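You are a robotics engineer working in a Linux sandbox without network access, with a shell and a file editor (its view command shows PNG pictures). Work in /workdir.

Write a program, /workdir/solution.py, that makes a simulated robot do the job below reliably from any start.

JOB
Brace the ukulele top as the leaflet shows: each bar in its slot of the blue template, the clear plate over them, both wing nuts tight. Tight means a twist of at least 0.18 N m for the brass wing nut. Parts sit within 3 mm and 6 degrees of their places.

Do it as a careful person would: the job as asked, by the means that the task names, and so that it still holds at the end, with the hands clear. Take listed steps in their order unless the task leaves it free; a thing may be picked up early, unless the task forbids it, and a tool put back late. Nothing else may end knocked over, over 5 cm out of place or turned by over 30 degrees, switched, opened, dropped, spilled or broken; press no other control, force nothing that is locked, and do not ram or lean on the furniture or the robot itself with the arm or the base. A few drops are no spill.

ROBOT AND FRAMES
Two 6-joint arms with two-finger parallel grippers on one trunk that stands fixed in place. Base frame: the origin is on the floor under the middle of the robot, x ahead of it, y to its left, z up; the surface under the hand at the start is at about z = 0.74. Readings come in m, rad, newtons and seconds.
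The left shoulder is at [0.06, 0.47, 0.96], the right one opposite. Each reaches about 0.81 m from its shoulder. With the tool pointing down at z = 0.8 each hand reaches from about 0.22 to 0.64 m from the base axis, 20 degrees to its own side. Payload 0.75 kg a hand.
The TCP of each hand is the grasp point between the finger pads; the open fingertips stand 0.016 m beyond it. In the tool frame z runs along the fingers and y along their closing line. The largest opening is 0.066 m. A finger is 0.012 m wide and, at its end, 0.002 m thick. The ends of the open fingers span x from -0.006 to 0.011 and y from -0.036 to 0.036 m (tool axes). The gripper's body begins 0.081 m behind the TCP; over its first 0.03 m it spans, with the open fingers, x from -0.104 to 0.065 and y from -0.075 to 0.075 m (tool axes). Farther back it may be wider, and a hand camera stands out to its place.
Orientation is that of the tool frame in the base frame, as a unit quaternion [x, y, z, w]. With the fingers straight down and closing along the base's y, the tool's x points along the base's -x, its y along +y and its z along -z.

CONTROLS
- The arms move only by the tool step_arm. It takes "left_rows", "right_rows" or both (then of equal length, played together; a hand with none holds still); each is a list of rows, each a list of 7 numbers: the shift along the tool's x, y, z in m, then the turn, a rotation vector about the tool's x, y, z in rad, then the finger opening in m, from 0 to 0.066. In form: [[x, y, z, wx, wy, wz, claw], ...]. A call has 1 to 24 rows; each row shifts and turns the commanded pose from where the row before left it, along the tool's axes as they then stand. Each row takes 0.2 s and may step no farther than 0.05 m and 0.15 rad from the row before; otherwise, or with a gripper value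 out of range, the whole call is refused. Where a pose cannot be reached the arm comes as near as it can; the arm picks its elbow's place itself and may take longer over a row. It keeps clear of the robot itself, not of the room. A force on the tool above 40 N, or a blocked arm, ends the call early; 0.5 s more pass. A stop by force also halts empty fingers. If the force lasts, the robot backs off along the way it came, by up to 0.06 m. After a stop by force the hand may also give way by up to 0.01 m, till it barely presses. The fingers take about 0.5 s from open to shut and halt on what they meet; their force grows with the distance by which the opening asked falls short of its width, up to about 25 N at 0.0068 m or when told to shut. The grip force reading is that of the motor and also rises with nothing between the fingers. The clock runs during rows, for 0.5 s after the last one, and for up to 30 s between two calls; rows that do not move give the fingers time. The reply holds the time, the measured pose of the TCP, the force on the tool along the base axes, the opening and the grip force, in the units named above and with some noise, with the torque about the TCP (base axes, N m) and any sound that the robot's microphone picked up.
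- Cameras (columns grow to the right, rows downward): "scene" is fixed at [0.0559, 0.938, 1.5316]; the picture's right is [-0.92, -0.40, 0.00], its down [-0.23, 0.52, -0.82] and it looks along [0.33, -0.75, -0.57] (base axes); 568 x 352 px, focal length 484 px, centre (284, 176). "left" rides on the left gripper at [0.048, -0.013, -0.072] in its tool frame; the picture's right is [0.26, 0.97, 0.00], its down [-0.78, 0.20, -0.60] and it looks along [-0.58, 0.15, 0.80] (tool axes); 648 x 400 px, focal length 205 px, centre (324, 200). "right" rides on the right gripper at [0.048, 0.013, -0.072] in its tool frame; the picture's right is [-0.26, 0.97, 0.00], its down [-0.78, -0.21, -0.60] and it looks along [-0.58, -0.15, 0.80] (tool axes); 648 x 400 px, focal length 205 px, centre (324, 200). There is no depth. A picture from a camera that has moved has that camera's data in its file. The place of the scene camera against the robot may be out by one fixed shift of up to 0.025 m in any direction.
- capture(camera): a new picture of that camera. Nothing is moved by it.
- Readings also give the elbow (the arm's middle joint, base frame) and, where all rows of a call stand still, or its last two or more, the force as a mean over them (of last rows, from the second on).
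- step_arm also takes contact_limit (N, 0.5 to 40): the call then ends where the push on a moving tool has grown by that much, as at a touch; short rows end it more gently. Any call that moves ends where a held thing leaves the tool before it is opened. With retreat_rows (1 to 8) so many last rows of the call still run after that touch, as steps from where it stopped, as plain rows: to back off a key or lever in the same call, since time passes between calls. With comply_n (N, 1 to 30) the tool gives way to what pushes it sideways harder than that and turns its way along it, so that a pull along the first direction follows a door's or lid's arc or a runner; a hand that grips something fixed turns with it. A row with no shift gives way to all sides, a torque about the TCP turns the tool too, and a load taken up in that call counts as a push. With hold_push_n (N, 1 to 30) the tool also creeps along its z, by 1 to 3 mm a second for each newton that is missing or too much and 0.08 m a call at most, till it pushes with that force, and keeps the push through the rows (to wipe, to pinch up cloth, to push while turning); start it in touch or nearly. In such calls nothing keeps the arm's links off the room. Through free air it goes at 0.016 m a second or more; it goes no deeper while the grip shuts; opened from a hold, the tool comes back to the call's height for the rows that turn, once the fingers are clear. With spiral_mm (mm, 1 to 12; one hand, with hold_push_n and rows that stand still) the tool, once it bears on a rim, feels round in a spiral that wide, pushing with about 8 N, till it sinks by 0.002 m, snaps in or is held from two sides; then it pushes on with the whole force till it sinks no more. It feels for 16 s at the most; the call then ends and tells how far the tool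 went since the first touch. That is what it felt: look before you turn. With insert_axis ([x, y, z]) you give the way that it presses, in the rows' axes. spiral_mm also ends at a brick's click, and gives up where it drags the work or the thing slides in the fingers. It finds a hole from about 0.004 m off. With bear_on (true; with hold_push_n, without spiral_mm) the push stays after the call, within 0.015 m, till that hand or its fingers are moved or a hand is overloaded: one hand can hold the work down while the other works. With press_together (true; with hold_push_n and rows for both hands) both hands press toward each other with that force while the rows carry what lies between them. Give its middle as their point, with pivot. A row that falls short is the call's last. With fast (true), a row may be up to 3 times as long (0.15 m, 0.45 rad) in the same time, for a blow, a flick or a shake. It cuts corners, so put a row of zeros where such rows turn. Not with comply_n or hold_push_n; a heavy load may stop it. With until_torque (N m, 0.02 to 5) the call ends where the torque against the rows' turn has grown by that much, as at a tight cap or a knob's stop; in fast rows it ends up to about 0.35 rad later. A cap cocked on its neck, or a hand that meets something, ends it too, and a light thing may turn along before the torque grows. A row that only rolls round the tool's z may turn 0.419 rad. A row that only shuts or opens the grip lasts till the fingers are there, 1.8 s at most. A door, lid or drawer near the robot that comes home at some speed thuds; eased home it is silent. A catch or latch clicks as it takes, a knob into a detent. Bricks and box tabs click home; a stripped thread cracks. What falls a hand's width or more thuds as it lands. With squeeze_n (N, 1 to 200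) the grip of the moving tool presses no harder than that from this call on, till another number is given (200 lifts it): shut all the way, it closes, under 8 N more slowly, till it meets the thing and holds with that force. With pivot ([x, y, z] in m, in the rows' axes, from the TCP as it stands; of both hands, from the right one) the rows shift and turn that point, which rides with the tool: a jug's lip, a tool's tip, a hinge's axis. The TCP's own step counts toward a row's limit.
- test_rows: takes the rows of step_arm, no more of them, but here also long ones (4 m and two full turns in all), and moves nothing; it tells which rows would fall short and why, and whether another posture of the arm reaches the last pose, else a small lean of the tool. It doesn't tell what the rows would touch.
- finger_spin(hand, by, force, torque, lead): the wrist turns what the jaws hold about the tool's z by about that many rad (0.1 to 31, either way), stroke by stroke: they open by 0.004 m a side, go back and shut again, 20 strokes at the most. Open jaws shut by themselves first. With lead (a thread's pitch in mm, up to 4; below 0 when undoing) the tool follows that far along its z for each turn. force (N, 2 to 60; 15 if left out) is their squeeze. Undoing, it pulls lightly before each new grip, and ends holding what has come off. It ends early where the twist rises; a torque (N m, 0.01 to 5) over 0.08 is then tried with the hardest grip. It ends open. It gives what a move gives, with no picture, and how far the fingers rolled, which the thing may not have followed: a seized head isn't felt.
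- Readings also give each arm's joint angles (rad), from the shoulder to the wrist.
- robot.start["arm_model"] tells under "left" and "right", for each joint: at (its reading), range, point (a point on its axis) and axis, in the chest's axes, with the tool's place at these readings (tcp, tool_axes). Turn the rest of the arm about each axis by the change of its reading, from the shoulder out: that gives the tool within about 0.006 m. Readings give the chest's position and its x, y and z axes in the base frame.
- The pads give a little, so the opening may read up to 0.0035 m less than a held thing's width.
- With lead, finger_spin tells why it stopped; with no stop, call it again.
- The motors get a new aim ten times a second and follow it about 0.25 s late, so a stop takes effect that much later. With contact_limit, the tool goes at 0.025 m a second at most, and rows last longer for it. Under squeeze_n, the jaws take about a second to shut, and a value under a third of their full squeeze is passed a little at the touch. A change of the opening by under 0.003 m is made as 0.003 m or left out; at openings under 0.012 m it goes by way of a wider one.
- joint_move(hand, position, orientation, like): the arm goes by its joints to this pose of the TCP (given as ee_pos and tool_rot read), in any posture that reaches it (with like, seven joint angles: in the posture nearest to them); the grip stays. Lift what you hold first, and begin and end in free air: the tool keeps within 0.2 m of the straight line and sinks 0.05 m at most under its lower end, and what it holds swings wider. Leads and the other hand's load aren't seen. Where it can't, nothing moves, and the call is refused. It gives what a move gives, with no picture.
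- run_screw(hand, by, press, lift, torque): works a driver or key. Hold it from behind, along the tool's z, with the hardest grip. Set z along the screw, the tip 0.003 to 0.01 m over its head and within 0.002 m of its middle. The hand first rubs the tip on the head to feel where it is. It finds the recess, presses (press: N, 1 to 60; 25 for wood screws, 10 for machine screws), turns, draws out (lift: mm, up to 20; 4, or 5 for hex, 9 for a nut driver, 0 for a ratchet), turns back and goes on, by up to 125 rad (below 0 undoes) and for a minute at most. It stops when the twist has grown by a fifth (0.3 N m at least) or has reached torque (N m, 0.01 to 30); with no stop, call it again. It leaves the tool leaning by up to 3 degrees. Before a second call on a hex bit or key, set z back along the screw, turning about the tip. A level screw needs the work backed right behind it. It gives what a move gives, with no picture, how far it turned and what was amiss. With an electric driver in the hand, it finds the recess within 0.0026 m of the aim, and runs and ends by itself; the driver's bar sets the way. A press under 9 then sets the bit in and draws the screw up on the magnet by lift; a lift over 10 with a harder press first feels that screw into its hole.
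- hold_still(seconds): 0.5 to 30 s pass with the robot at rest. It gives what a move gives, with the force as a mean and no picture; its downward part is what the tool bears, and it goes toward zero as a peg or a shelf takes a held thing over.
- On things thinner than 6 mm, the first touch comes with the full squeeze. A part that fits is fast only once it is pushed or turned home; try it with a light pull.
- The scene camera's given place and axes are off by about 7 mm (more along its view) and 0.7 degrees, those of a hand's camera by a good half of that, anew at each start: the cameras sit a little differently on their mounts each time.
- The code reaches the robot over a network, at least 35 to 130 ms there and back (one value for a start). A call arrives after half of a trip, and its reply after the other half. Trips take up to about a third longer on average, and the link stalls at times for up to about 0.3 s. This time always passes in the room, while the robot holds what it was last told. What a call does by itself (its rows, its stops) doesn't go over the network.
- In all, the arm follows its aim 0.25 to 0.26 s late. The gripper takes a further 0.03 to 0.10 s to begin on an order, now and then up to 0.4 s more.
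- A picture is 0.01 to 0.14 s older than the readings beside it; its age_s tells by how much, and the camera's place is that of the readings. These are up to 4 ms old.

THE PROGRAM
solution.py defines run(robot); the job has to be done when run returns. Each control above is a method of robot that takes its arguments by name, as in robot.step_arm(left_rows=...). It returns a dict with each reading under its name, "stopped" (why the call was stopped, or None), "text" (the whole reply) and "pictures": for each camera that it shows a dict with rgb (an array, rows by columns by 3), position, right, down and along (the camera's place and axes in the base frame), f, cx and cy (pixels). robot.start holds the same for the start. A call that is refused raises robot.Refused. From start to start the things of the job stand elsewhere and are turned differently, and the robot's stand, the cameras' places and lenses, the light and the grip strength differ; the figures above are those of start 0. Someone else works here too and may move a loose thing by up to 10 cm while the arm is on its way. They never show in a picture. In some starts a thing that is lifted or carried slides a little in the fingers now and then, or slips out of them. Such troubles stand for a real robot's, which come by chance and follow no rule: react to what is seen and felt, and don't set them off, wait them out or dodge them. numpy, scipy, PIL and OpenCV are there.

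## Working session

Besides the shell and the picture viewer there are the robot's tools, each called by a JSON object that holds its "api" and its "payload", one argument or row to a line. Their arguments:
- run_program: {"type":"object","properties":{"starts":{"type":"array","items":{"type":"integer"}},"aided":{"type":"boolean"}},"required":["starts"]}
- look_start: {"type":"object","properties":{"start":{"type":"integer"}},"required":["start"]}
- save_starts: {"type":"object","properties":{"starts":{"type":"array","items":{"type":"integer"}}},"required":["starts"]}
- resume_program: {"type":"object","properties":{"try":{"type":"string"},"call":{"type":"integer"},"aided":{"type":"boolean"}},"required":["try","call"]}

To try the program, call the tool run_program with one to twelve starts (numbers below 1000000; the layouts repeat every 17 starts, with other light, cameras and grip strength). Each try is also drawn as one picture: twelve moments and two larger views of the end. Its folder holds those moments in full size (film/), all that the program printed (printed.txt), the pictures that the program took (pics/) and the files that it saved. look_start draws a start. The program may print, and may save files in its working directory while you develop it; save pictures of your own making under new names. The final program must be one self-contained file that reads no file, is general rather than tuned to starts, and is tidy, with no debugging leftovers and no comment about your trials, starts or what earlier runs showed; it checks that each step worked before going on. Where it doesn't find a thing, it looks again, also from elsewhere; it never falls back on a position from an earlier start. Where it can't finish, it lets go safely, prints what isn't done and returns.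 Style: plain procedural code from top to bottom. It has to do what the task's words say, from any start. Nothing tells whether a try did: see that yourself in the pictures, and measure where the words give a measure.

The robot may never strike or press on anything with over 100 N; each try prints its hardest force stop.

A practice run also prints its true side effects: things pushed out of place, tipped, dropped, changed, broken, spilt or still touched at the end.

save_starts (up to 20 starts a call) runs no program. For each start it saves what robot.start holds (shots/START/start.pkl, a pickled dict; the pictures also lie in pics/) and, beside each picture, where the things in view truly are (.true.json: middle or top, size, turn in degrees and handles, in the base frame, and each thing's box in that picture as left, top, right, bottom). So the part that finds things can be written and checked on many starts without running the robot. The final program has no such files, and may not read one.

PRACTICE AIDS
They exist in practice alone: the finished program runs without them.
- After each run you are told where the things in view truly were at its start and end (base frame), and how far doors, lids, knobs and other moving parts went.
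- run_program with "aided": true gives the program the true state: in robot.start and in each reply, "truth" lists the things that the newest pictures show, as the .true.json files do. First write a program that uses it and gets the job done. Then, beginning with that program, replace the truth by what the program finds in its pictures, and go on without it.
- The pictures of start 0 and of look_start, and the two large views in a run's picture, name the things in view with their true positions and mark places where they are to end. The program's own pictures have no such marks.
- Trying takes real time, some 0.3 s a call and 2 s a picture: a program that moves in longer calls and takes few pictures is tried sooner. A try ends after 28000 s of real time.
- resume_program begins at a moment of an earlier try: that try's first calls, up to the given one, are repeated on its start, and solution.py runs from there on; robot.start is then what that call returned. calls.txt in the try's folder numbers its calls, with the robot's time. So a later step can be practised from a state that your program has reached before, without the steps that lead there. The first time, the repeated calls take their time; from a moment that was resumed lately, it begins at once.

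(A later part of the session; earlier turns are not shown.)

```bash
cd /workdir; grep -B14 -A6 "STOPPED.*40 N" runs/035_start133/log.txt | cut -c1-240; echo ======; grep -n "candidate long brace\|study long brace\|plan long brace\|refine long brace\|gap long brace\|SETBACK" runs/035_start132/log.txt | cut -c1-200
```

```text
[167 378s] refine long brace (25.3,237.7,12.8 y90.1 p0.0 r-0.7) 0.909 [ 0.25 -0.26 -0.71] None
[171 385s] gap long brace 5.9 [ 0.65 -0.22  0.72] [-2.9  1.1  2. ]
[173 387s] grip long brace 0.826 [ 0.47  0.06 -0.3   4.54 -1.2  -2.68] (25.4,238.5,53.0 y90.6 p0.0 r-0.5) None
[173 387s] held long brace 0.037
[176 394s] grip long brace 0.93 [-0.43 -0.03 -0.16  5.15 -1.26  2.41] (46.3,39.9,56.3 y-99.8 p0.2 r0.2) None
[176 394s] aim (0.6,0.3,0.2 y0.3 p0.5 r0.0) None
[179 400s]   above [-2.86  0.    7.12] (-3.3,0.1,12.8 y-0.0 p0.2 r179.4)
[182 406s]   shut 5.9 [-1.33  1.07  2.88]
[183 408s]   pushed 5.9 [-0.22  1.82  4.41]
[191 424s] seated? 3 0.858 [0.68 0.65 0.51] None (30.9,42.3,36.4 y80.0 p0.0 r0.0)
[191 424s] MARK bar seated
[195 431s] study long brace (71.0,238.2,12.4 y90.1 p-0.3 r4.1) 0.841 None
[195 431s] plan long brace 0.971 left (3.4,0.0,14.0 y180.0 p0.0 r180.0) 23.0 8.5
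[198 438s] refine long brace (69.1,238.5,12.2 y90.2 p0.5 r4.0) 0.907 [-1.87  0.3  -1.26] None
[201 443s] STOPPED step_arm stopped in row 1 (left hand): the force on the tool passed its limit at 40 N (the readings are from after the stop); the commanded pose is now the measured one
[201 443s] TEXT step_arm stops so far: 1, the hardest at 40 N | stopped in row 1 (left hand): the force on the tool passed its limit at 40 N (the readings are from after the stop); the commanded pose is now the measured one
[201 443s] SETBACK long brace in slot 5 the left arm stopped: stopped in row 1 (left hand): the force on the tool passed its limit at 40 N (the readings are from after the stop); the commanded pose is now the measured one 
[202 444s] TEXT step_arm stops so far: 1, the hardest at 40 N
[203 446s] TEXT step_arm stops so far: 1, the hardest at 40 N
[204 450s] TEXT step_arm stops so far: 1, the hardest at 40 N
[205 451s] TEXT joint_move stops so far: 1, the hardest at 40 N
======
42:[68 148s] candidate long brace (25.7,238.1,14.1 y90.0 p-0.2 r-8.9) 0.818
43:[68 148s] candidate long brace (53.4,221.2,13.6 y92.1 p-0.5 r-3.0) 0.907
44:[68 148s] candidate long brace (-55.9,-253.4,7.9 y171.3 p0.1 r123.2) 0.378
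45:[68 148s] candidate long brace (-72.1,259.1,11.9 y13.3 p1.5 r0.3) 0.151
46:[68 148s] candidate long brace (-114.9,248.9,9.8 y13.5 p4.5 r0.4) 0.321
47:[68 148s] candidate long brace (-30.3,260.9,11.6 y120.8 p-0.3 r3.2) 0.056
48:[68 148s] candidate long brace (-40.7,278.5,10.3 y121.3 p1.6 r3.4) -0.111
49:[68 148s] candidate long brace (-53.8,300.4,11.8 y121.0 p-0.7 r3.5) 0.169
50:[68 148s] candidate long brace (254.9,327.6,7.1 y113.6 p0.2 r-0.7) 0.717
51:[68 148s] candidate long brace (-41.6,-264.9,11.5 y0.0 p0.5 r-50.6) 0.073
52:[68 148s] candidate long brace (-2.0,-267.0,-0.7 y-0.7 p-3.0 r-83.7) 0.096
53:[68 148s] candidate long brace (-21.2,-267.3,-1.1 y-0.1 p-0.4 r-59.9) 0.051
54:[68 148s] candidate long brace (-81.5,-106.5,34.7 y89.9 p-0.0 r0.2) 0.723
55:[68 148s] candidate long brace (-81.4,-83.1,35.7 y90.0 p-0.5 r-1.2) 0.115
56:[68 148s] candidate long brace (-144.4,-242.8,1.2 y90.2 p-0.4 r-128.4) 0.335
57:[68 148s] candidate long brace (-142.6,-284.7,1.9 y87.7 p2.0 r50.0) 0.379
58:[68 148s] candidate long brace (-110.4,-242.9,11.7 y179.8 p3.7 r-92.9) 0.311
59:[68 148s] candidate long brace (-107.0,-229.4,6.6 y140.1 p-4.0 r99.5) 0.298
60:[68 148s] candidate long brace (-65.6,-253.3,6.8 y165.1 p4.3 r-92.0) 0.249
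100:[168 402s] study long brace (53.7,221.0,12.9 y92.4 p0.1 r-0.9) 0.976 None
101:[168 402s] plan long brace 1.023 left (-3.4,0.0,14.0 y0.0 p0.0 r180.0) 23.0 8.5
102:[171 409s] refine long brace (54.2,221.1,12.3 y92.4 p-0.9 r-5.6) 0.77 [ 0.55  0.13 -1.2 ] None
103:[174 414s] gap long brace 5.9 [-0.05 -0.7   0.51] [-4.5  3.2  2.1]
113:[196 452s] study long brace (25.6,238.2,13.2 y90.0 p0.1 r-0.8) 0.963 None
114:[196 452s] plan long brace 1.054 left (-5.3,0.0,14.1 y0.0 p7.0 r180.0) 23.0 8.5
115:[199 460s] refine long brace (25.3,238.3,13.4 y90.1 p0.0 r0.3) 0.747 [-0.28  0.03 -0.12] None
116:[203 467s] gap long brace 5.9 [-0.81  0.16  0.03] [ 1.4 -2.   7.7]
126:[229 521s] study long brace (-86.7,-115.0,26.5 y90.1 p-0.1 r-73.2) 0.594 None
127:[233 530s] study long brace (-87.7,-115.7,30.1 y90.1 p0.2 r52.9) 0.53 None
128:[233 530s] plan long brace 14.697 right (22.3,10.2,5.6 y173.8 p3.3 r-117.8) 30.765 4.425
129:[236 550s] refine long brace (-88.3,-114.6,35.3 y90.1 p0.1 r52.6) 0.542 [-0.54  1.09  5.18] None
130:[239 555s] gap long brace 0.0 [-0.07 -1.19  0.11] [0.3 0.4 2.3]
131:[241 558s] SETBACK long brace in slot 5 the fingers missed the long brace 
132:[247 569s] study long brace (-86.6,-115.5,28.0 y90.1 p0.0 r-70.7) 0.584 None
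133:[251 578s] study long brace (-86.3,-115.7,28.1 y90.0 p0.0 r-72.2) 0.527 None
134:[251 578s] plan long brace 10.497 right (-13.6,-14.0,0.0 y180.0 p0.0 r90.0) 29.0 5.5
135:[254 602s] refine long brace (-87.3,-118.2,33.6 y88.5 p0.2 r-88.6) 0.33 [-1.04 -2.55  3.08] None
136:[254 602s] SETBACK long brace in slot 5 the long brace does not show between the fingers 
137:[260 612s] study long brace (-86.8,-115.8,26.8 y90.1 p-0.1 r-104.0) 0.574 None
138:[264 622s] study long brace (-86.2,-106.1,26.3 y90.1 p-0.1 r93.9) 0.565 None
139:[264 622s] plan long brace 13.2 right (-35.4,17.2,-1.9 y-6.9 p0.9 r83.1) 29.756 2.275
140:[267 659s] refine long brace (-87.8,-105.8,25.8 y90.0 p-0.1 r93.9) 0.673 [-1.6   0.28 -0.48] None
142:[272 666s] gap long brace 0.0 [ 4.97 -3.64 -2.1 ] [-3.4 -0.6  7.5]
143:[274 670s] SETBACK long brace in slot 5 the fingers missed the long brace 
144:[293 701s] candidate long brace (-53.0,169.2,12.0 y-0.5 p1.4 r102.8) 0.179
145:[293 701s] candidate long brace (3.4,162.4,15.8 y-179.6 p0.7 r157.3) 0.144
146:[293 701s] candidate long brace (100.1,140.2,12.5 y93.2 p4.0 r-51.9) 0.366
147:[293 701s] candidate long brace (-101.8,35.3,33.3 y90.5 p-1.8 r-178.2) 0.388
148:[293 701s] candidate long brace (-83.4,-115.9,34.2 y90.8 p-0.7 r52.2) 0.545
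149:[293 701s] candidate long brace (-47.3,157.9,34.4 y-0.0 p1.0 r44.8) 0.104
150:[293 701s] candidate long brace (-62.2,155.2,38.1 y0.9 p0.3 r19.4) 0.151
151:[293 701s] candidate long brace (-12.8,159.3,17.7 y-2.4 p4.6 r166.0) 0.144
152:[293 701s] candidate long brace (185.1,-15.1,27.4 y90.7 p0.1 r-43.4) 0.379
153:[293 701s] candidate long brace (-92.8,159.3,17.5 y4.7 p0.8 r-0.2) -0.09
154:[293 701s] candidate long brace (101.1,31.7,20.8 y91.8 p1.9 r150.0) 0.118
155:[293 701s] candidate long brace (101.1,46.3,18.0 y90.6 p-0.7 r165.6) 0.4
156:[293 701s] candidate long brace (220.5,-117.6,20.1 y91.5 p1.2 r-46.8) 0.42
157:[293 701s] candidate long brace (25.0,155.0,36.6 y2.2 p-0.6 r-126.6) 0.086
158:[293 701s] candidate long brace (52.6,156.7,23.7 y176.4 p-3.3 r153.0) 0.336
159:[293 701s] candidate long brace (-37.5,159.9,36.5 y-176.8 p1.3 r54.1) 0.098
160:[293 701s] candidate long brace (98.0,98.6,23.6 y92.7 p2.1 r-33.9) 0.147
161:[293 701s] candidate long brace (98.0,72.8,24.2 y90.6 p-1.2 r-32.6) 0.196
162:[293 701s] candidate long brace (96.7,-31.5,22.5 y88.4 p-2.2 r-94.4) 0.18
163:[293 701s] candidate long brace (108.0,-1.7,14.2 y97.2 p4.3 r154.3) 0.01
166:[344 804s] candidate long brace (-54.8,-250.2,9.6 y165.7 p-0.4 r67.9) 0.363
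167:[344 804s] candidate long brace (248.0,345.4,8.2 y113.5 p-1.1 r168.4) 0.159
168:[344 804s] candidate long brace (-81.8,-116.5,31.9 y90.8 p0.2 r-111.0) 0.516
169:[344 804s] candidate long brace (-70.6,259.9,11.4 y13.1 p-1.3 r-0.2) 0.186
170:[344 804s] candidate long brace (-29.7,261.1,10.5 y120.9 p3.8 r-2.5) 0.042
171:[344 804s] candidate long brace (-52.8,300.1,13.7 y120.4 p-0.5 r-1.3) 0.072
172:[344 804s] candidate long brace (-114.8,249.0,11.7 y13.6 p3.3 r0.0) 0.448
173:[344 804s] candidate long brace (-35.0,-265.7,5.0 y0.2 p0.8 r-51.1) 0.085
174:[344 804s] candidate long brace (-1.2,-266.8,-1.4 y-0.2 p-0.4 r-86.0) 0.085
175:[344 804s] candidate long brace (-101.6,41.7,22.3 y90.5 p4.5 r5.7) 0.6
176:[344 804s] candidate long brace (-79.6,-86.3,35.7 y90.9 p0.0 r-13.6) 0.143
177:[344 804s] candidate long brace (-116.3,-246.1,8.7 y169.2 p-3.0 r52.6) 0.238
178:[344 804s] candidate long brace (-110.4,-233.4,7.2 y148.4 p-3.8 r96.0) 0.318
179:[344 804s] candidate long brace (345.3,3.2,13.3 y83.3 p8.6 r140.6) 0.418
180:[344 804s] candidate long brace (356.9,40.9,12.9 y82.4 p2.1 r133.1) 0.234
181:[344 804s] candidate long brace (81.8,43.7,33.4 y90.8 p-0.8 r118.8) 0.196
182:[344 804s] candidate long brace (-107.7,-178.4,15.2 y41.8 p22.6 r-97.4) 0.178
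183:[344 804s] candidate long brace (361.9,-92.2,5.1 y86.3 p-2.5 r-50.8) 0.396
184:[344 804s] candidate long brace (351.1,75.5,10.0 y74.4 p-3.7 r-36.3) -0.132
185:[344 804s] candidate long brace (178.5,-239.5,18.4 y-0.0 p0.6 r-4.5) 0.537
208:[395 914s] candidate long brace (-57.1,-254.6,12.3 y172.3 p6.9 r152.5) 0.384
209:[395 914s] candidate long brace (254.5,328.5,7.6 y113.5 p-0.7 r-1.3) 0.686
210:[395 914s] candidate long brace (-70.3,260.2,10.3 y13.8 p-1.9 r-0.3) 0.281
211:[395 914s] candidate long brace (-30.0,261.3,13.7 y120.8 p1.0 r1.0) 0.073
212:[395 914s] candidate long brace (-35.4,-266.8,0.7 y0.2 p0.9 r-73.1) 0.309
213:[395 914s] candidate long brace (-53.1,300.5,14.6 y120.3 p-1.3 r-0.4) 0.199
214:[395 914s] candidate long brace (-115.1,249.3,10.5 y13.5 p-3.7 r-180.0) 0.408
215:[395 914s] candidate long brace (-81.6,-116.2,32.7 y90.9 p0.2 r-112.0) 0.502
216:[395 914s] candidate long brace (-6.2,-266.3,3.7 y-0.0 p0.0 r-48.6) 0.082
217:[395 914s] candidate long brace (-101.8,40.0,26.1 y90.6 p3.0 r4.8) 0.467
218:[395 914s] candidate long brace (-116.0,-246.4,4.1 y168.3 p-4.9 r145.3) 0.227
219:[395 914s] candidate long brace (-81.4,-82.7,31.2 y90.1 p1.7 r-107.9) -0.057
220:[395 914s] candidate long brace (-117.9,-262.0,11.5 y33.9 p-0.1 r-124.6) 0.175
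221:[395 914s] candidate long brace (84.0,57.0,27.1 y95.4 p3.0 r85.9) 0.055
222:[395 914s] candidate long brace (-98.3,-177.2,27.9 y61.8 p23.9 r-131.2) 0.058
223:[395 914s] candidate long brace (-91.0,220.9,10.7 y70.6 p3.3 r-47.0) -0.116
224:[395 914s] candidate long brace (-88.8,298.0,12.4 y174.9 p-3.8 r166.3) 0.199
225:[395 914s] candidate long brace (353.3,-146.4,7.6 y85.7 p-3.4 r-96.3) 0.242
226:[395 914s] candidate long brace (353.5,22.1,1.1 y79.4 p-4.2 r7.8) -0.095
227:[395 914s] candidate long brace (357.3,-98.8,7.3 y87.1 p-2.6 r-51.7) 0.332
251:[401 957s] study long brace (255.1,327.6,7.3 y113.4 p-0.3 r-0.8) 0.711 None
252:[401 957s] plan long brace 2.551 left (1.4,0.0,14.9 y180.0 p-7.0 r180.0) 17.0 8.5
254:[405 972s] refine long brace (254.8,327.7,7.1 y113.5 p-0.2 r-0.7) 0.824 [-0.29  0.04  0.62] None
255:[413 985s] gap long brace 5.9 [-0.23 -1.19  3.12] [12.8 -3.8  4.6]
449:[771 1660s] SETBACK left wing nut on its stud the wing nut is not on its stud 
516:[850 1789s] SETBACK left wing nut on its stud the wing nut does not go over the stud 
560:[919 1901s] SETBACK left wing nut on its stud the wing nut does not go over the stud 
```

```bash
cd /workdir; python3 dev/final.py /workdir/solution.py; sed -n 193,208p runs/035_start133/calls.txt | tr '\n' ';'; echo; grep -A22 "STOPPED.*40 N" runs/035_start133/log.txt | grep -v TEXT | cut -c1-200; sed -n 165,174p runs/035_start133/calls.txt | tr '\n' ';'; echo; sed -n 425,470p runs/035_start132/log.txt | cut -c1-200
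```

```text
unused top {'run'}
UNDEFINED in persist {'tries'}
/workdir/solution.py 2275 lines; longest 160
193 427.4 s capture;194 430.7 s step_arm;195 430.8 s capture;196 434.2 s step_arm;197 438.3 s step_arm;198 438.4 s capture;199 440.5 s step_arm;200 442.3 s step_arm;201 443.3 s step_arm;202 444.3 s step_arm;203 446.1 s step_arm;204 450.3 s step_arm;205 451.1 s joint_move;206 456.7 s step_arm;207 456.8 s capture;208 460.0 s step_arm;
[201 443s] STOPPED step_arm stopped in row 1 (left hand): the force on the tool passed its limit at 40 N (the readings are from after the stop); the commanded pose is now the measured one
[201 443s] SETBACK long brace in slot 5 the left arm stopped: stopped in row 1 (left hand): the force on the tool passed its limit at 40 N (the readings are from after the stop); the commanded pose is
[209 460s] study long brace (71.1,237.7,12.6 y89.8 p-0.2 r4.0) 0.849 None
[209 460s] plan long brace 1.036 left (-1.4,0.0,14.9 y0.0 p-7.0 r180.0) 23.0 8.5
[212 466s] refine long brace (70.9,236.0,12.3 y90.1 p0.3 r-2.2) 0.866 [-0.18 -1.66 -1.22] None
[216 473s] gap long brace 5.9 [-0.74  0.18 -0.63] [ 0.  -0.1  2.7]
[218 475s] grip long brace 0.939 [ 1.25  0.16 -0.69 16.11  0.92 -4.21] (72.2,238.2,52.2 y90.5 p0.7 r-1.2) None
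[218 475s] held long brace 0.044
165 374.6 s step_arm;166 377.5 s step_arm;167 377.6 s capture;168 379.7 s step_arm;169 381.7 s step_arm;170 383.6 s step_arm;171 384.8 s step_arm;172 386.6 s step_arm;173 386.7 s capture;174 392.4 s step_arm;
[725 1578s] spot wing nut 1.625 (-79.2,-20.5,35.5 y91.0 p0.0 r0.0)
[727 1583s]   slid? 0.474 [ -8.51   0.11   2.32   4.67 513.47  -6.75]
[727 1583s] grip wing nut 0.596 [ -0.25   0.72  -0.06  68.96  14.85 -15.42] (-80.8,-21.0,63.0 y92.2 p-0.7 r-4.0) None
[736 1599s] study wing nut (-80.8,-22.2,37.0 y100.6 p-0.8 r-12.9) 0.919 None
[736 1599s] plan wing nut 1.912 left (-5.3,-0.0,10.3 y0.0 p7.0 r180.0) 31.0 6.0
[740 1610s] refine wing nut (-81.6,-21.5,38.0 y100.4 p-0.7 r-13.1) 0.706 [-0.81  0.69  1.01] None
[745 1618s] gap wing nut 14.0 [-0.39 -0.4   1.21] [-1.6  3.   2.1]
[747 1620s] grip wing nut 0.97 [ 0.55 -0.34  0.49 16.01  3.44  5.67] (-83.1,-20.3,75.3 y100.3 p-0.4 r-12.0) None
[747 1620s] held wing nut 0.03
[749 1624s] grip wing nut 0.924 [ 0.04  0.02  0.21 -4.26  9.69  1.14] (-0.6,149.0,91.3 y46.2 p0.6 r-0.6) None
[749 1624s] aim (3.9,-5.2,-0.6 y-1.4 p-2.3 r-3.5) None
[749 1624s] MARK aimed
[752 1630s]   down 3.5 [ 0.36 -1.32  4.61] [-2.8  3.1 15.7] 5.461
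[753 1632s]   down 2.3 [ 0.65 -1.44  5.98] [-4.5  3.8 16.7] 6.167
[754 1632s]   down 1.1 [ 1.19 -2.01  7.16] [-2.6  2.1 16.2] 6.437
[755 1634s]   down -0.1 [ 1.42 -2.33  8.58] [-4.1  3.6 18.3] 7.436
[756 1635s]   down -1.3 [ 2.98 -3.54  3.97] [ 2.4 -3.7  7.1] 3.098
[757 1636s]   down -2.5 [ 3.22 -3.6   4.48] [ 3.2 -2.6  7.1] 3.267
[758 1637s]   down -3.7 [ 3.56 -4.04  4.46] [ 2.8 -2.9  7.4] 3.338
[759 1638s]   down -4.9 [ 3.78 -4.26  4.92] [ 1.7 -1.6  6.9] 3.365
[760 1639s]   down -7.0 [ 4.42 -4.83  5.33] [ 3.3 -3.9  7.4] 3.628
[761 1640s]   down -9.0 [ 4.5  -5.    6.33] [ 1.9 -1.7  8. ] 4.11
[767 1652s] nut seen -0.045 (-0.6,144.3,62.0 y0.5 p3.7 r-3.2) None
[771 1660s] nut seen -0.099 (-1.7,145.4,63.8 y-2.6 p-2.4 r0.7) None
[771 1660s] SETBACK left wing nut on its stud the wing nut is not on its stud 
[789 1690s] candidate wing nut (12.1,139.1,59.4 y45.8 p0.1 r0.1) 0.775
[789 1690s] candidate wing nut (-145.9,377.6,2.3 y116.2 p4.2 r-139.9) -0.053
[789 1690s] candidate wing nut (99.6,-156.3,15.5 y36.8 p-17.5 r-84.7) 0.054
[789 1690s] candidate wing nut (-19.8,365.7,5.5 y102.8 p-3.8 r-90.9) -0.018
[789 1690s] candidate wing nut (65.7,-161.1,17.4 y2.9 p-0.7 r88.2) -0.018
[789 1690s] candidate wing nut (153.6,365.9,12.4 y17.2 p6.5 r2.2) 0.238
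[789 1690s] candidate wing nut (-82.7,-166.1,12.3 y153.1 p-3.6 r131.7) 0.33
[789 1690s] candidate wing nut (33.8,-57.8,64.4 y1.9 p1.2 r-130.7) 0.031
[789 1690s] candidate wing nut (233.9,4.9,12.1 y129.3 p-0.2 r118.0) 0.035
[789 1690s] candidate wing nut (321.1,292.3,7.0 y14.6 p13.2 r143.5) 0.101
[789 1690s] candidate wing nut (-144.6,-7.6,10.2 y65.4 p-11.6 r3.0) -0.01
[789 1690s] candidate wing nut (-52.3,357.8,15.9 y94.7 p13.3 r0.1) 0.064
[789 1690s] candidate wing nut (-53.2,374.7,5.5 y136.8 p-2.9 r88.4) -0.024
[789 1690s] candidate wing nut (231.6,345.2,9.8 y-4.6 p-4.5 r4.9) -0.02
[789 1690s] candidate wing nut (-51.1,-142.2,30.2 y142.7 p-1.6 r-117.8) -0.013
[789 1690s] candidate wing nut (-17.2,-163.8,16.2 y-2.9 p-1.9 r-18.5) 0.029
[789 1690s] candidate wing nut (106.9,364.4,10.7 y97.7 p8.4 r-76.5) 0.112
[789 1690s] candidate wing nut (48.5,-129.5,34.5 y83.0 p-2.9 r92.1) -0.047
[789 1690s] candidate wing nut (-31.6,-70.9,56.1 y4.0 p5.5 r-134.8) 0.029
[793 1706s] study wing nut (12.1,138.9,58.6 y45.7 p0.5 r-0.4) 0.861 None
[793 1706s] plan wing nut 5.523 left (0.6,0.0,14.0 y0.0 p-14.0 r180.0) 21.0 3.6
```

```bash
cd /workdir; sed -n 471,600p runs/035_start132/log.txt | grep -v "  down" | cut -c1-200; tail -2 runs/035_start13[23]/log.txt; nproc; uptime
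```

```text
[796 1713s] refine wing nut (12.0,139.7,59.6 y45.8 p-0.1 r-0.4) 0.789 [-0.2   0.79  0.21] None
[801 1720s] gap wing nut 14.0 [-1.54 -0.2  -0.08] [-0.5  0.6  4.6]
[803 1722s] grip wing nut 0.923 [ 0.37 -0.19  0.11  9.69  0.56 -1.57] (11.6,142.4,95.6 y46.0 p0.3 r0.7) None
[803 1722s] held wing nut 0.108
[806 1730s] grip wing nut 0.951 [-0.05 -0.26  0.25 -7.52  5.57  1.29] (-1.8,149.3,91.4 y-133.1 p0.3 r-0.3) None
[806 1730s] aim (1.6,2.5,1.6 y1.8 p0.1 r-1.7) None
[806 1730s] MARK aimed
[820 1748s]   slid? 0.606 [ -3.31   0.04   4.94   9.56 412.16   0.47]
[820 1748s] grip wing nut 0.636 [ -1.3   -0.31   0.28 -26.34   4.51  -5.31] (-1.5,150.2,90.0 y-132.4 p0.3 r-1.6) None
[820 1748s] aim (2.1,2.4,1.7 y1.8 p-0.1 r-1.8) None
[820 1748s] MARK aimed
[833 1764s]   slid? 0.793 [ -0.89   0.03   1.68   9.62 391.47   0.11]
[833 1764s] grip wing nut 0.793 [ -0.89   0.03   1.68   9.62 391.47   0.11] (-0.7,150.5,89.5 y-133.5 p22.0 r-0.0) None
[833 1764s] aim (1.8,2.3,1.7 y1.8 p0.2 r-1.6) None
[833 1764s] MARK aimed
[842 1778s] grip wing nut 0.967 [ 0.37  0.71 -0.66 -4.72  4.94  0.32] (-2.3,149.4,91.2 y-133.0 p0.1 r-0.4) None
[842 1778s] aim (4.5,4.0,-2.5 y1.4 p0.2 r-0.3) None
[842 1778s] MARK aimed
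[850 1789s] SETBACK left wing nut on its stud the wing nut does not go over the stud 
[853 1793s] held wing nut inf
[853 1793s] spot wing nut 0.132 (-3.5,203.9,15.5 y46.4 p0.0 r0.0)
[856 1805s] grip wing nut 0.937 [-0.02  0.16 -0.17  0.19  4.31  0.52] (-4.1,202.0,38.9 y45.7 p0.4 r-0.1) None
[866 1824s] study wing nut (-0.7,204.5,15.3 y44.2 p-0.3 r0.6) 0.894 None
[866 1824s] plan wing nut 1.43 left (0.0,0.0,10.5 y180.0 p0.0 r180.0) 31.0 6.0
[869 1830s] refine wing nut (-0.8,204.9,15.6 y43.8 p0.3 r-0.4) 0.857 [-0.14  0.4   0.08] None
[874 1838s] gap wing nut 14.0 [ 0.4  -1.9   1.97] [-3.2  1.9  0.7]
[876 1840s] grip wing nut 0.975 [-0.26 -0.08  0.1  -1.74 -2.76 -1.68] (-2.5,206.8,54.5 y43.9 p0.4 r-0.0) None
[876 1840s] held wing nut 0.024
[879 1847s] grip wing nut 0.869 [ 0.02 -0.    0.01 -3.17 -1.88  0.64] (3.0,152.7,90.5 y-133.2 p-0.3 r0.2) None
[879 1847s] aim None None
[879 1847s] MARK aimed
[890 1862s] grip wing nut 0.969 [ 0.02  0.   -0.03  9.6   1.56  1.13] (0.6,150.7,88.1 y-134.0 p-0.3 r-1.3) None
[890 1862s] aim None None
[890 1862s] MARK aimed
[901 1877s] grip wing nut 0.782 [-0.01  0.01  0.   -0.46 -1.94 -0.35] (0.8,151.4,88.8 y-133.2 p-0.3 r-0.5) None
[901 1877s] aim None None
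[901 1877s] MARK aimed
[910 1888s] grip wing nut 0.913 [-0.01 -0.    0.   -0.75  0.17 -0.24] (1.3,150.4,89.7 y-133.8 p-0.1 r-0.3) None
[910 1888s] aim None None
[910 1888s] MARK aimed
[919 1901s] SETBACK left wing nut on its stud the wing nut does not go over the stud 
[922 1905s] held wing nut 0.024
[922 1905s] spot wing nut 0.069 (36.4,204.9,15.5 y1.4 p0.0 r0.0)
[924 1912s] grip wing nut 0.955 [ 0.24  0.03 -0.13 10.91 -6.9   0.06] (35.7,203.9,41.2 y1.6 p0.3 r-0.6) None
[933 1929s] study wing nut (36.2,206.5,15.1 y1.2 p0.2 r-0.1) 0.802 None
[933 1929s] plan wing nut 1.44 left (1.4,0.0,11.2 y180.0 p-7.0 r180.0) 31.0 6.0
[936 1935s] refine wing nut (36.0,206.3,15.8 y1.0 p0.3 r-0.3) 0.907 [-0.23 -0.19  0.25] None
[939 1940s] gap wing nut 14.0 [-0.68 -0.53 -0.05] [0.1 0.1 2.3]
[941 1942s] grip wing nut 0.922 [-0.07  0.03  0.07 -1.17 -3.28  2.42] (34.8,207.3,53.4 y1.2 p0.1 r0.0) None
[941 1942s] held wing nut 0.029
[943 1946s] grip wing nut 0.84 [ 0.05 -0.1   0.07  5.47 -4.01  3.67] (3.1,150.8,91.3 y46.7 p0.3 r-0.5) None
[943 1946s] aim (1.8,2.1,2.7 y1.8 p-0.2 r-2.2) None
[943 1946s] MARK aimed
[953 1960s] grip wing nut 0.918 [-0.04  0.01 -0.05  4.52  1.29  3.61] (-2.2,149.3,91.4 y46.8 p0.2 r-0.1) None
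[953 1960s] aim (2.1,2.3,1.7 y1.8 p0.1 r-1.8) None
[953 1960s] MARK aimed
[962 1972s] grip wing nut 0.855 [  0.02  -0.     0.13 -13.09   4.38   5.05] (-1.8,150.2,90.9 y46.8 p-0.2 r0.8) None
[962 1972s] aim (2.4,2.1,2.2 y1.9 p-0.1 r-2.0) None
[962 1972s] MARK aimed
[970 1982s] grip wing nut 0.95 [-0.01 -0.05 -0.14 10.06 -3.53  0.75] (-1.8,147.8,91.2 y47.1 p0.5 r-0.4) None
[970 1982s] aim (2.1,2.1,2.0 y1.8 p0.1 r-1.9) None
[970 1982s] MARK aimed
2
 09:15:21 up 3 min,  0 users,  load average: 0.17, 0.11, 0.04tail: option used in invalid context -- 2
```

```bash
cd /workdir; cp solution.py v/final_0915.py; cat > solution.py <<'E'
import cv2
def run(robot):
    print(robot.start["text"])
    for c in ("scene", "left"):
        r = robot.capture(camera=c)
    print(robot.hold_still(seconds=0.5)["text"])
E
grep -n "def sight_jig" -B2 -A40 src/20_sight.py; grep -n "def look(" -A22 src/*.py; grep -n "def track_jig" -A32 src/20_sight.py; sed -n 600,640p runs/035_start132/log.txt | grep -v "  down" | cut -c1-160 | head -24
```

```text
232-
233-
234:def sight_jig(view, reach=0.03):
235-    """Where the jig stands as this hand sees it; None if it doesn't show. The jig lies loose
236-    on the board, so its known place follows, and the view is tied to that place."""
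237-    fix = fix_on_jig(view, reach)
238-    if fix is None:
239-        return None
240-    jig = compose(view["camera"], invert(fix[0]))
241-    place = jig[0] * [1, 1, 0], about_z(heading_of(jig))
242-    moved = compose(place, invert(JOB["place"]))
243-    for thing in JOB["things"]:
244-        if thing["done"]:
245-            thing["pose"] = compose(moved, thing["pose"])
246-    JOB["place"], view["camera"] = place, compose(place, fix[0])
247-    return jig
248-
249-
250-def on_jig(view):
251-    """A view with its camera's pose given in the frame of the jig as it now stands."""
252-    sight_jig(view)
253-    return {**view, "camera": compose(invert(JOB["place"]), view["camera"])}
254-
255-
src/20_sight.py:218:def look(hand):
src/20_sight.py-219-    return make_view(hand, JOB["robot"].capture(camera=hand)["pictures"][hand])
src/20_sight.py-220-
src/20_sight.py-221-
src/20_sight.py-222-def fix_on_jig(view, reach):
src/20_sight.py-223-    """The camera's pose in the jig's frame and its information matrix, or None. The jig is
src/20_sight.py-224-    searched for within reach if its edges are not where they were."""
src/20_sight.py-225-    trial = {**view, "camera": compose(invert(JOB["place"]), view["camera"])}
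src/20_sight.py-226-    start = trial["camera"]
src/20_sight.py-227-    agree, share, information = track_jig(trial, (6, 4, 3, 2, 2), (1.5 * MM, 0.25 * DEG))
src/20_sight.py-228-    if (agree < 50 or share < 0.5) and reach:
src/20_sight.py-229-        trial["camera"] = start
src/20_sight.py-230-        agree, share, information = search_jig(trial, reach)
src/20_sight.py-231-    return (trial["camera"], information) if agree >= 50 and share > 0.35 else None
src/20_sight.py-232-
src/20_sight.py-233-
src/20_sight.py-234-def sight_jig(view, reach=0.03):
src/20_sight.py-235-    """Where the jig stands as this hand sees it; None if it doesn't show. The jig lies loose
src/20_sight.py-236-    on the board, so its known place follows, and the view is tied to that place."""
src/20_sight.py-237-    fix = fix_on_jig(view, reach)
src/20_sight.py-238-    if fix is None:
src/20_sight.py-239-        return None
src/20_sight.py-240-    jig = compose(view["camera"], invert(fix[0]))
130:def track_jig(view, spans, spread):
131-    """Refine the view's camera pose on the jig's edges. Returns how many of them agree, what
132-    share of those in sight that is, and the information matrix."""
133-    start = view["camera"]
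134-    stiffness = np.diag(1 / np.repeat(spread, 3) ** 2)
135-    for span in spans:
136-        position, axes = view["camera"]
137-        use = ((JIG_POINTS - position) @ axes[:, 2] > 0.02) & ~np.isin(JIG_OWNER, JOB["filled"])
138-        use &= (JIG_OWNER != -2) | (((position - JIG_POINTS) * JIG_NORMALS).sum(1) < 0)
139-        use &= sample(view["clear"], project(view, JIG_POINTS)) > 0.99
140-        if use.sum() < 30:
141-            view["camera"] = start
142-            return 0, 0.0, np.zeros((6, 6))
143-        points, outward = JIG_POINTS[use], JIG_NORMALS[use]
144-        pixels, normals = picture_normals(view, points, np.cross(UP, outward), outward)
145-        tint = np.where((JIG_OWNER[use] == -2)[:, None], [-0.9, 0.9, 0, 0], [0.4, 0, -0.4, 0])
146-        found, strength = find_edges(view, pixels, normals, tint, span)
147-        seen = strength > 0.3
148-        misses = ((pixels - found) * normals).sum(1)[seen]
149-        jacobian = -edge_jacobian(view, points[seen], normals[seen], position)
150-        step, information = robust_step(jacobian, misses, max(0.35, span / 5), stiffness, difference(start, view["camera"]))
151-        view["camera"] = nudged(view["camera"], step)
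152-    agree = int((abs(misses + jacobian @ step) < 0.7).sum())
153-    return agree, agree / use.sum(), information
154-
155-
156-def search_jig(view, reach):
157-    """Find the template within reach of the world's origin, for a roughly known camera pose."""
158-    cell = 2 * MM
159-    axis = np.arange(-reach - 0.16, reach + 0.16, cell)
160-    pixels = project(view, level_grid(axis, axis, TEMPLATE_TOP))
161-    colours = sample(view["rgb"], pixels)
162-    warmth = np.log((colours[..., 0] + 12) / (colours[..., 2] + 12))
[988 2011s] nut seen 0.858 (-0.5,146.1,64.9 y47.5 p0.1 r-0.2) None
[988 2011s] MARK nut on
[993 2023s] nut seen 0.893 (-0.8,-145.6,66.5 y65.1 p0.7 r-0.9) None
[993 2023s] MARK nut on
[996 2027s] refine wing nut (4.9,-144.1,66.4 y65.6 p-0.2 r0.3) 0.883 [-1.36 -1.15 -0.15] None
[1002 2038s]   stroke 0 True 14.0 [0.91 0.09 0.03] [-0.07 -0.05  0.04]
[1006 2049s]   stroke 1 True 14.0 [ 0.34  0.02 -1.32] [-0.02 -0.05  0.06]
[1012 2063s]   stroke 2 True 14.0 [-1.2  -0.31 -1.84] [-0.01  0.06  0.02]
[1018 2077s]   stroke 3 True 14.0 [-1.44 -0.02 -2.77] [-0.1  -0.03  0.08]
[1023 2090s]   stroke 4 True 14.0 [-1.05 -0.34 -0.94] [-0.13  0.01  0.07]
[1029 2104s]   stroke 5 True 14.0 [-1.05  0.28 -0.93] [-0.05  0.14  0.01]
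[1033 2114s]   stroke 6 True 13.6 [-0.56 -0.59 -1.45] [ 0.11 -0.19  0.08]
[1038 2126s]   stroke 7 True 12.9 [-2.02  0.5  -1.29] [-0.07  0.16  0.03]
[1044 2141s]   stroke 8 True 12.9 [-0.79 -0.13 -0.59] [-0.19  0.04  0.06]
[1050 2156s]   stroke 9 True 12.9 [-0.86 -0.02 -1.09] [ 0.1  -0.03  0.01]
[1055 2169s]   stroke 10 True 12.9 [-1.39  0.66 -2.16] [-0.08  0.24 -0.01]
[1061 2182s]   stroke 11 True 12.9 [-1.24 -0.15 -1.67] [-0.17  0.17  0.02]
[1065 2188s] MARK nut snug
[1071 2207s] nut seen 0.872 (-0.5,145.9,65.5 y47.2 p0.2 r0.2) None
[1071 2207s] MARK nut on
[1074 2212s] refine wing nut (-2.0,147.6,65.3 y48.3 p-0.1 r0.2) 0.875 [-0.3   0.3  -0.24] None
[1082 2228s]   stroke 0 True 14.0 [-1.61 -0.72 -3.37] [-0.01 -0.12  0.01]
[1087 2240s]   stroke 1 True 14.0 [-0.63  0.69 -2.36] [ 0.14  0.04 -0.02]
[1092 2253s]   stroke 2 True 14.0 [-0.52  0.86 -3.01] [ 0.17  0.02 -0.01]
```

{"api": "resume_program", "payload": {
  "try": "035_start133",
  "call": 201
}}

```text
start 133: the program ran to its end; ended at 445 s after 3 calls; force stops 1, the hardest at 40 N; side effects: br bar3 is still touched; picture: runs/036_start133/film.png
truly, at the start (base frame, m): long cross bar middle [0.618, 0.323, 0.753], turned -90.0 degrees; short cross bar middle [0.573, 0.323, 0.753], turned -90.0 degrees; long brace middle [0.528, 0.323, 0.753], turned -90.0 degrees; long brace middle [0.483, 0.323, 0.753], turned -90.0 degrees; long brace middle [0.438, 0.323, 0.753], turned -90.0 degrees; short brace middle [0.393, 0.364, 0.753], turned 166.0 degrees; short brace middle [0.297, 0.364, 0.751], turned -161.0 degrees; clear clamping plate middle [0.588, 0.085, 0.76], turned -90.0 degrees; brass wing nut middle [0.614, -0.17, 0.747], turned -174.0 degrees; brass wing nut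 middle [0.336, -0.15, 0.755], turned -21.0 degrees; bracing jig middle [0.413, 0.085, 0.777], turned -90.0 degrees; fretboard oil bottle middle [0.458, 0.425, 0.78], turned -90.0 degrees; green job board middle [0.473, 0.115, 0.743], turned -90.0 degrees; fret wax bottle middle [0.383, 0.425, 0.766], turned -90.0 degrees; string cleaner bottle middle [0.528, 0.425, 0.782], turned -90.0 degrees; guitar polish bottle middle [0.603, 0.425, 0.79], turned -90.0 degrees
truly, at the end (base frame, m): long cross bar middle [0.413, -0.008, 0.776], turned 0.0 degrees; short cross bar middle [0.414, 0.066, 0.776], turned 0.0 degrees; long brace middle [0.415, 0.129, 0.776], turned 90.0 degrees; long brace middle [0.484, 0.322, 0.754], turned -90.0 degrees; long brace middle [0.445, 0.127, 0.776], turned 80.0 degrees; short brace middle [0.393, 0.364, 0.753], turned 166.0 degrees; short brace middle [0.296, 0.364, 0.751], turned -161.0 degrees; clear clamping plate middle [0.588, 0.085, 0.76], turned -90.0 degrees; brass wing nut middle [0.336, -0.15, 0.755], turned -21.0 degrees; fretboard oil bottle middle [0.458, 0.425, 0.78], turned -90.0 degrees; string cleaner bottle middle [0.528, 0.425, 0.782], turned -90.0 degrees; fret wax bottle middle [0.383, 0.425, 0.766], turned -90.0 degrees; guitar polish bottle middle [0.603, 0.425, 0.79], turned -90.0 degrees; green job board middle [0.473, 0.115, 0.743], turned -90.0 degrees; bracing jig middle [0.414, 0.085, 0.777], turned -90.0 degrees; bracing leaflet middle [0.753, 0.115, 0.873], turned -90.0 degrees
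clock: 443.3
left_ee_pos: [0.485, 0.3277, 0.7689]
left_tool_rot: [0.728, -0.684, -0.03, 0.039]
left_ft_force: [-2.9, 0.7, -0.2]
left_mean force: [-1.64, 0.21, 4.8]
left_torque: [0.0, -0.16, -0.02]
left_finger_gap: 0.0059
left_gripper_force: 29.7
left_joint angles: [0.304, 0.672, 0.0, 1.585, 0.052, 0.974, 1.904]
left_elbow: [0.283, 0.3998, 1.158]
right_ee_pos: [0.2647, -0.4392, 1.003]
right_tool_rot: [-0.001, 1.0, -0.001, 0.008]
right_ft_force: [-0.8, -0.5, 0.3]
right_mean force: [-0.07, -0.28, -0.09]
right_torque: [-0.01, -0.01, 0.03]
right_finger_gap: 0.066
right_gripper_force: 0.0
right_joint angles: [0.154, -0.501, 0.0, 2.236, -0.003, 1.393, 0.152]
right_elbow: [-0.0311, -0.4841, 1.252]
left joints allow a turn about the tool's z of: [4.887, -1.047]
chest position: [0.0001, -0.0001, 0.96]
chest axes: [[1.0, 0.0, 0.0], [0.0, 1.0, 0.0], [0.0, 0.0, 1.0]]
stops so far: 1, the hardest at 40 N
stopped in row 1 (left hand): the force on the tool passed its limit at 40 N (the readings are from after the stop); the commanded pose is now the measured one
clock: 444.6
left_ee_pos: [0.485, 0.3277, 0.769]
left_tool_rot: [0.728, -0.684, -0.03, 0.039]
left_ft_force: [-2.6, 0.7, -0.2]
left_mean force: [-2.96, 0.84, 0.32]
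left_torque: [0.01, -0.21, -0.04]
left_finger_gap: 0.0059
left_gripper_force: 29.9
left_joint angles: [0.304, 0.672, 0.0, 1.585, 0.054, 0.974, 1.904]
left_elbow: [0.283, 0.3998, 1.158]
right_ee_pos: [0.2647, -0.4392, 1.003]
right_tool_rot: [-0.001, 1.0, -0.001, 0.008]
right_ft_force: [0.2, 0.5, 0.0]
right_mean force: [0.04, 0.08, -0.43]
right_torque: [0.02, -0.01, -0.02]
right_finger_gap: 0.066
right_gripper_force: 0.1
right_joint angles: [0.154, -0.501, 0.0, 2.236, -0.003, 1.393, 0.152]
right_elbow: [-0.0311, -0.4841, 1.252]
chest position: [0.0001, -0.0001, 0.96]
chest axes: [[1.0, 0.0, 0.0], [0.0, 1.0, 0.0], [0.0, 0.0, 1.0]]
stops so far: 1, the hardest at 40 N
```

```bash
cd /workdir; cp v/final_0915.py solution.py; ls runs | tail -2
```

```text
035_start133
036_start133
```

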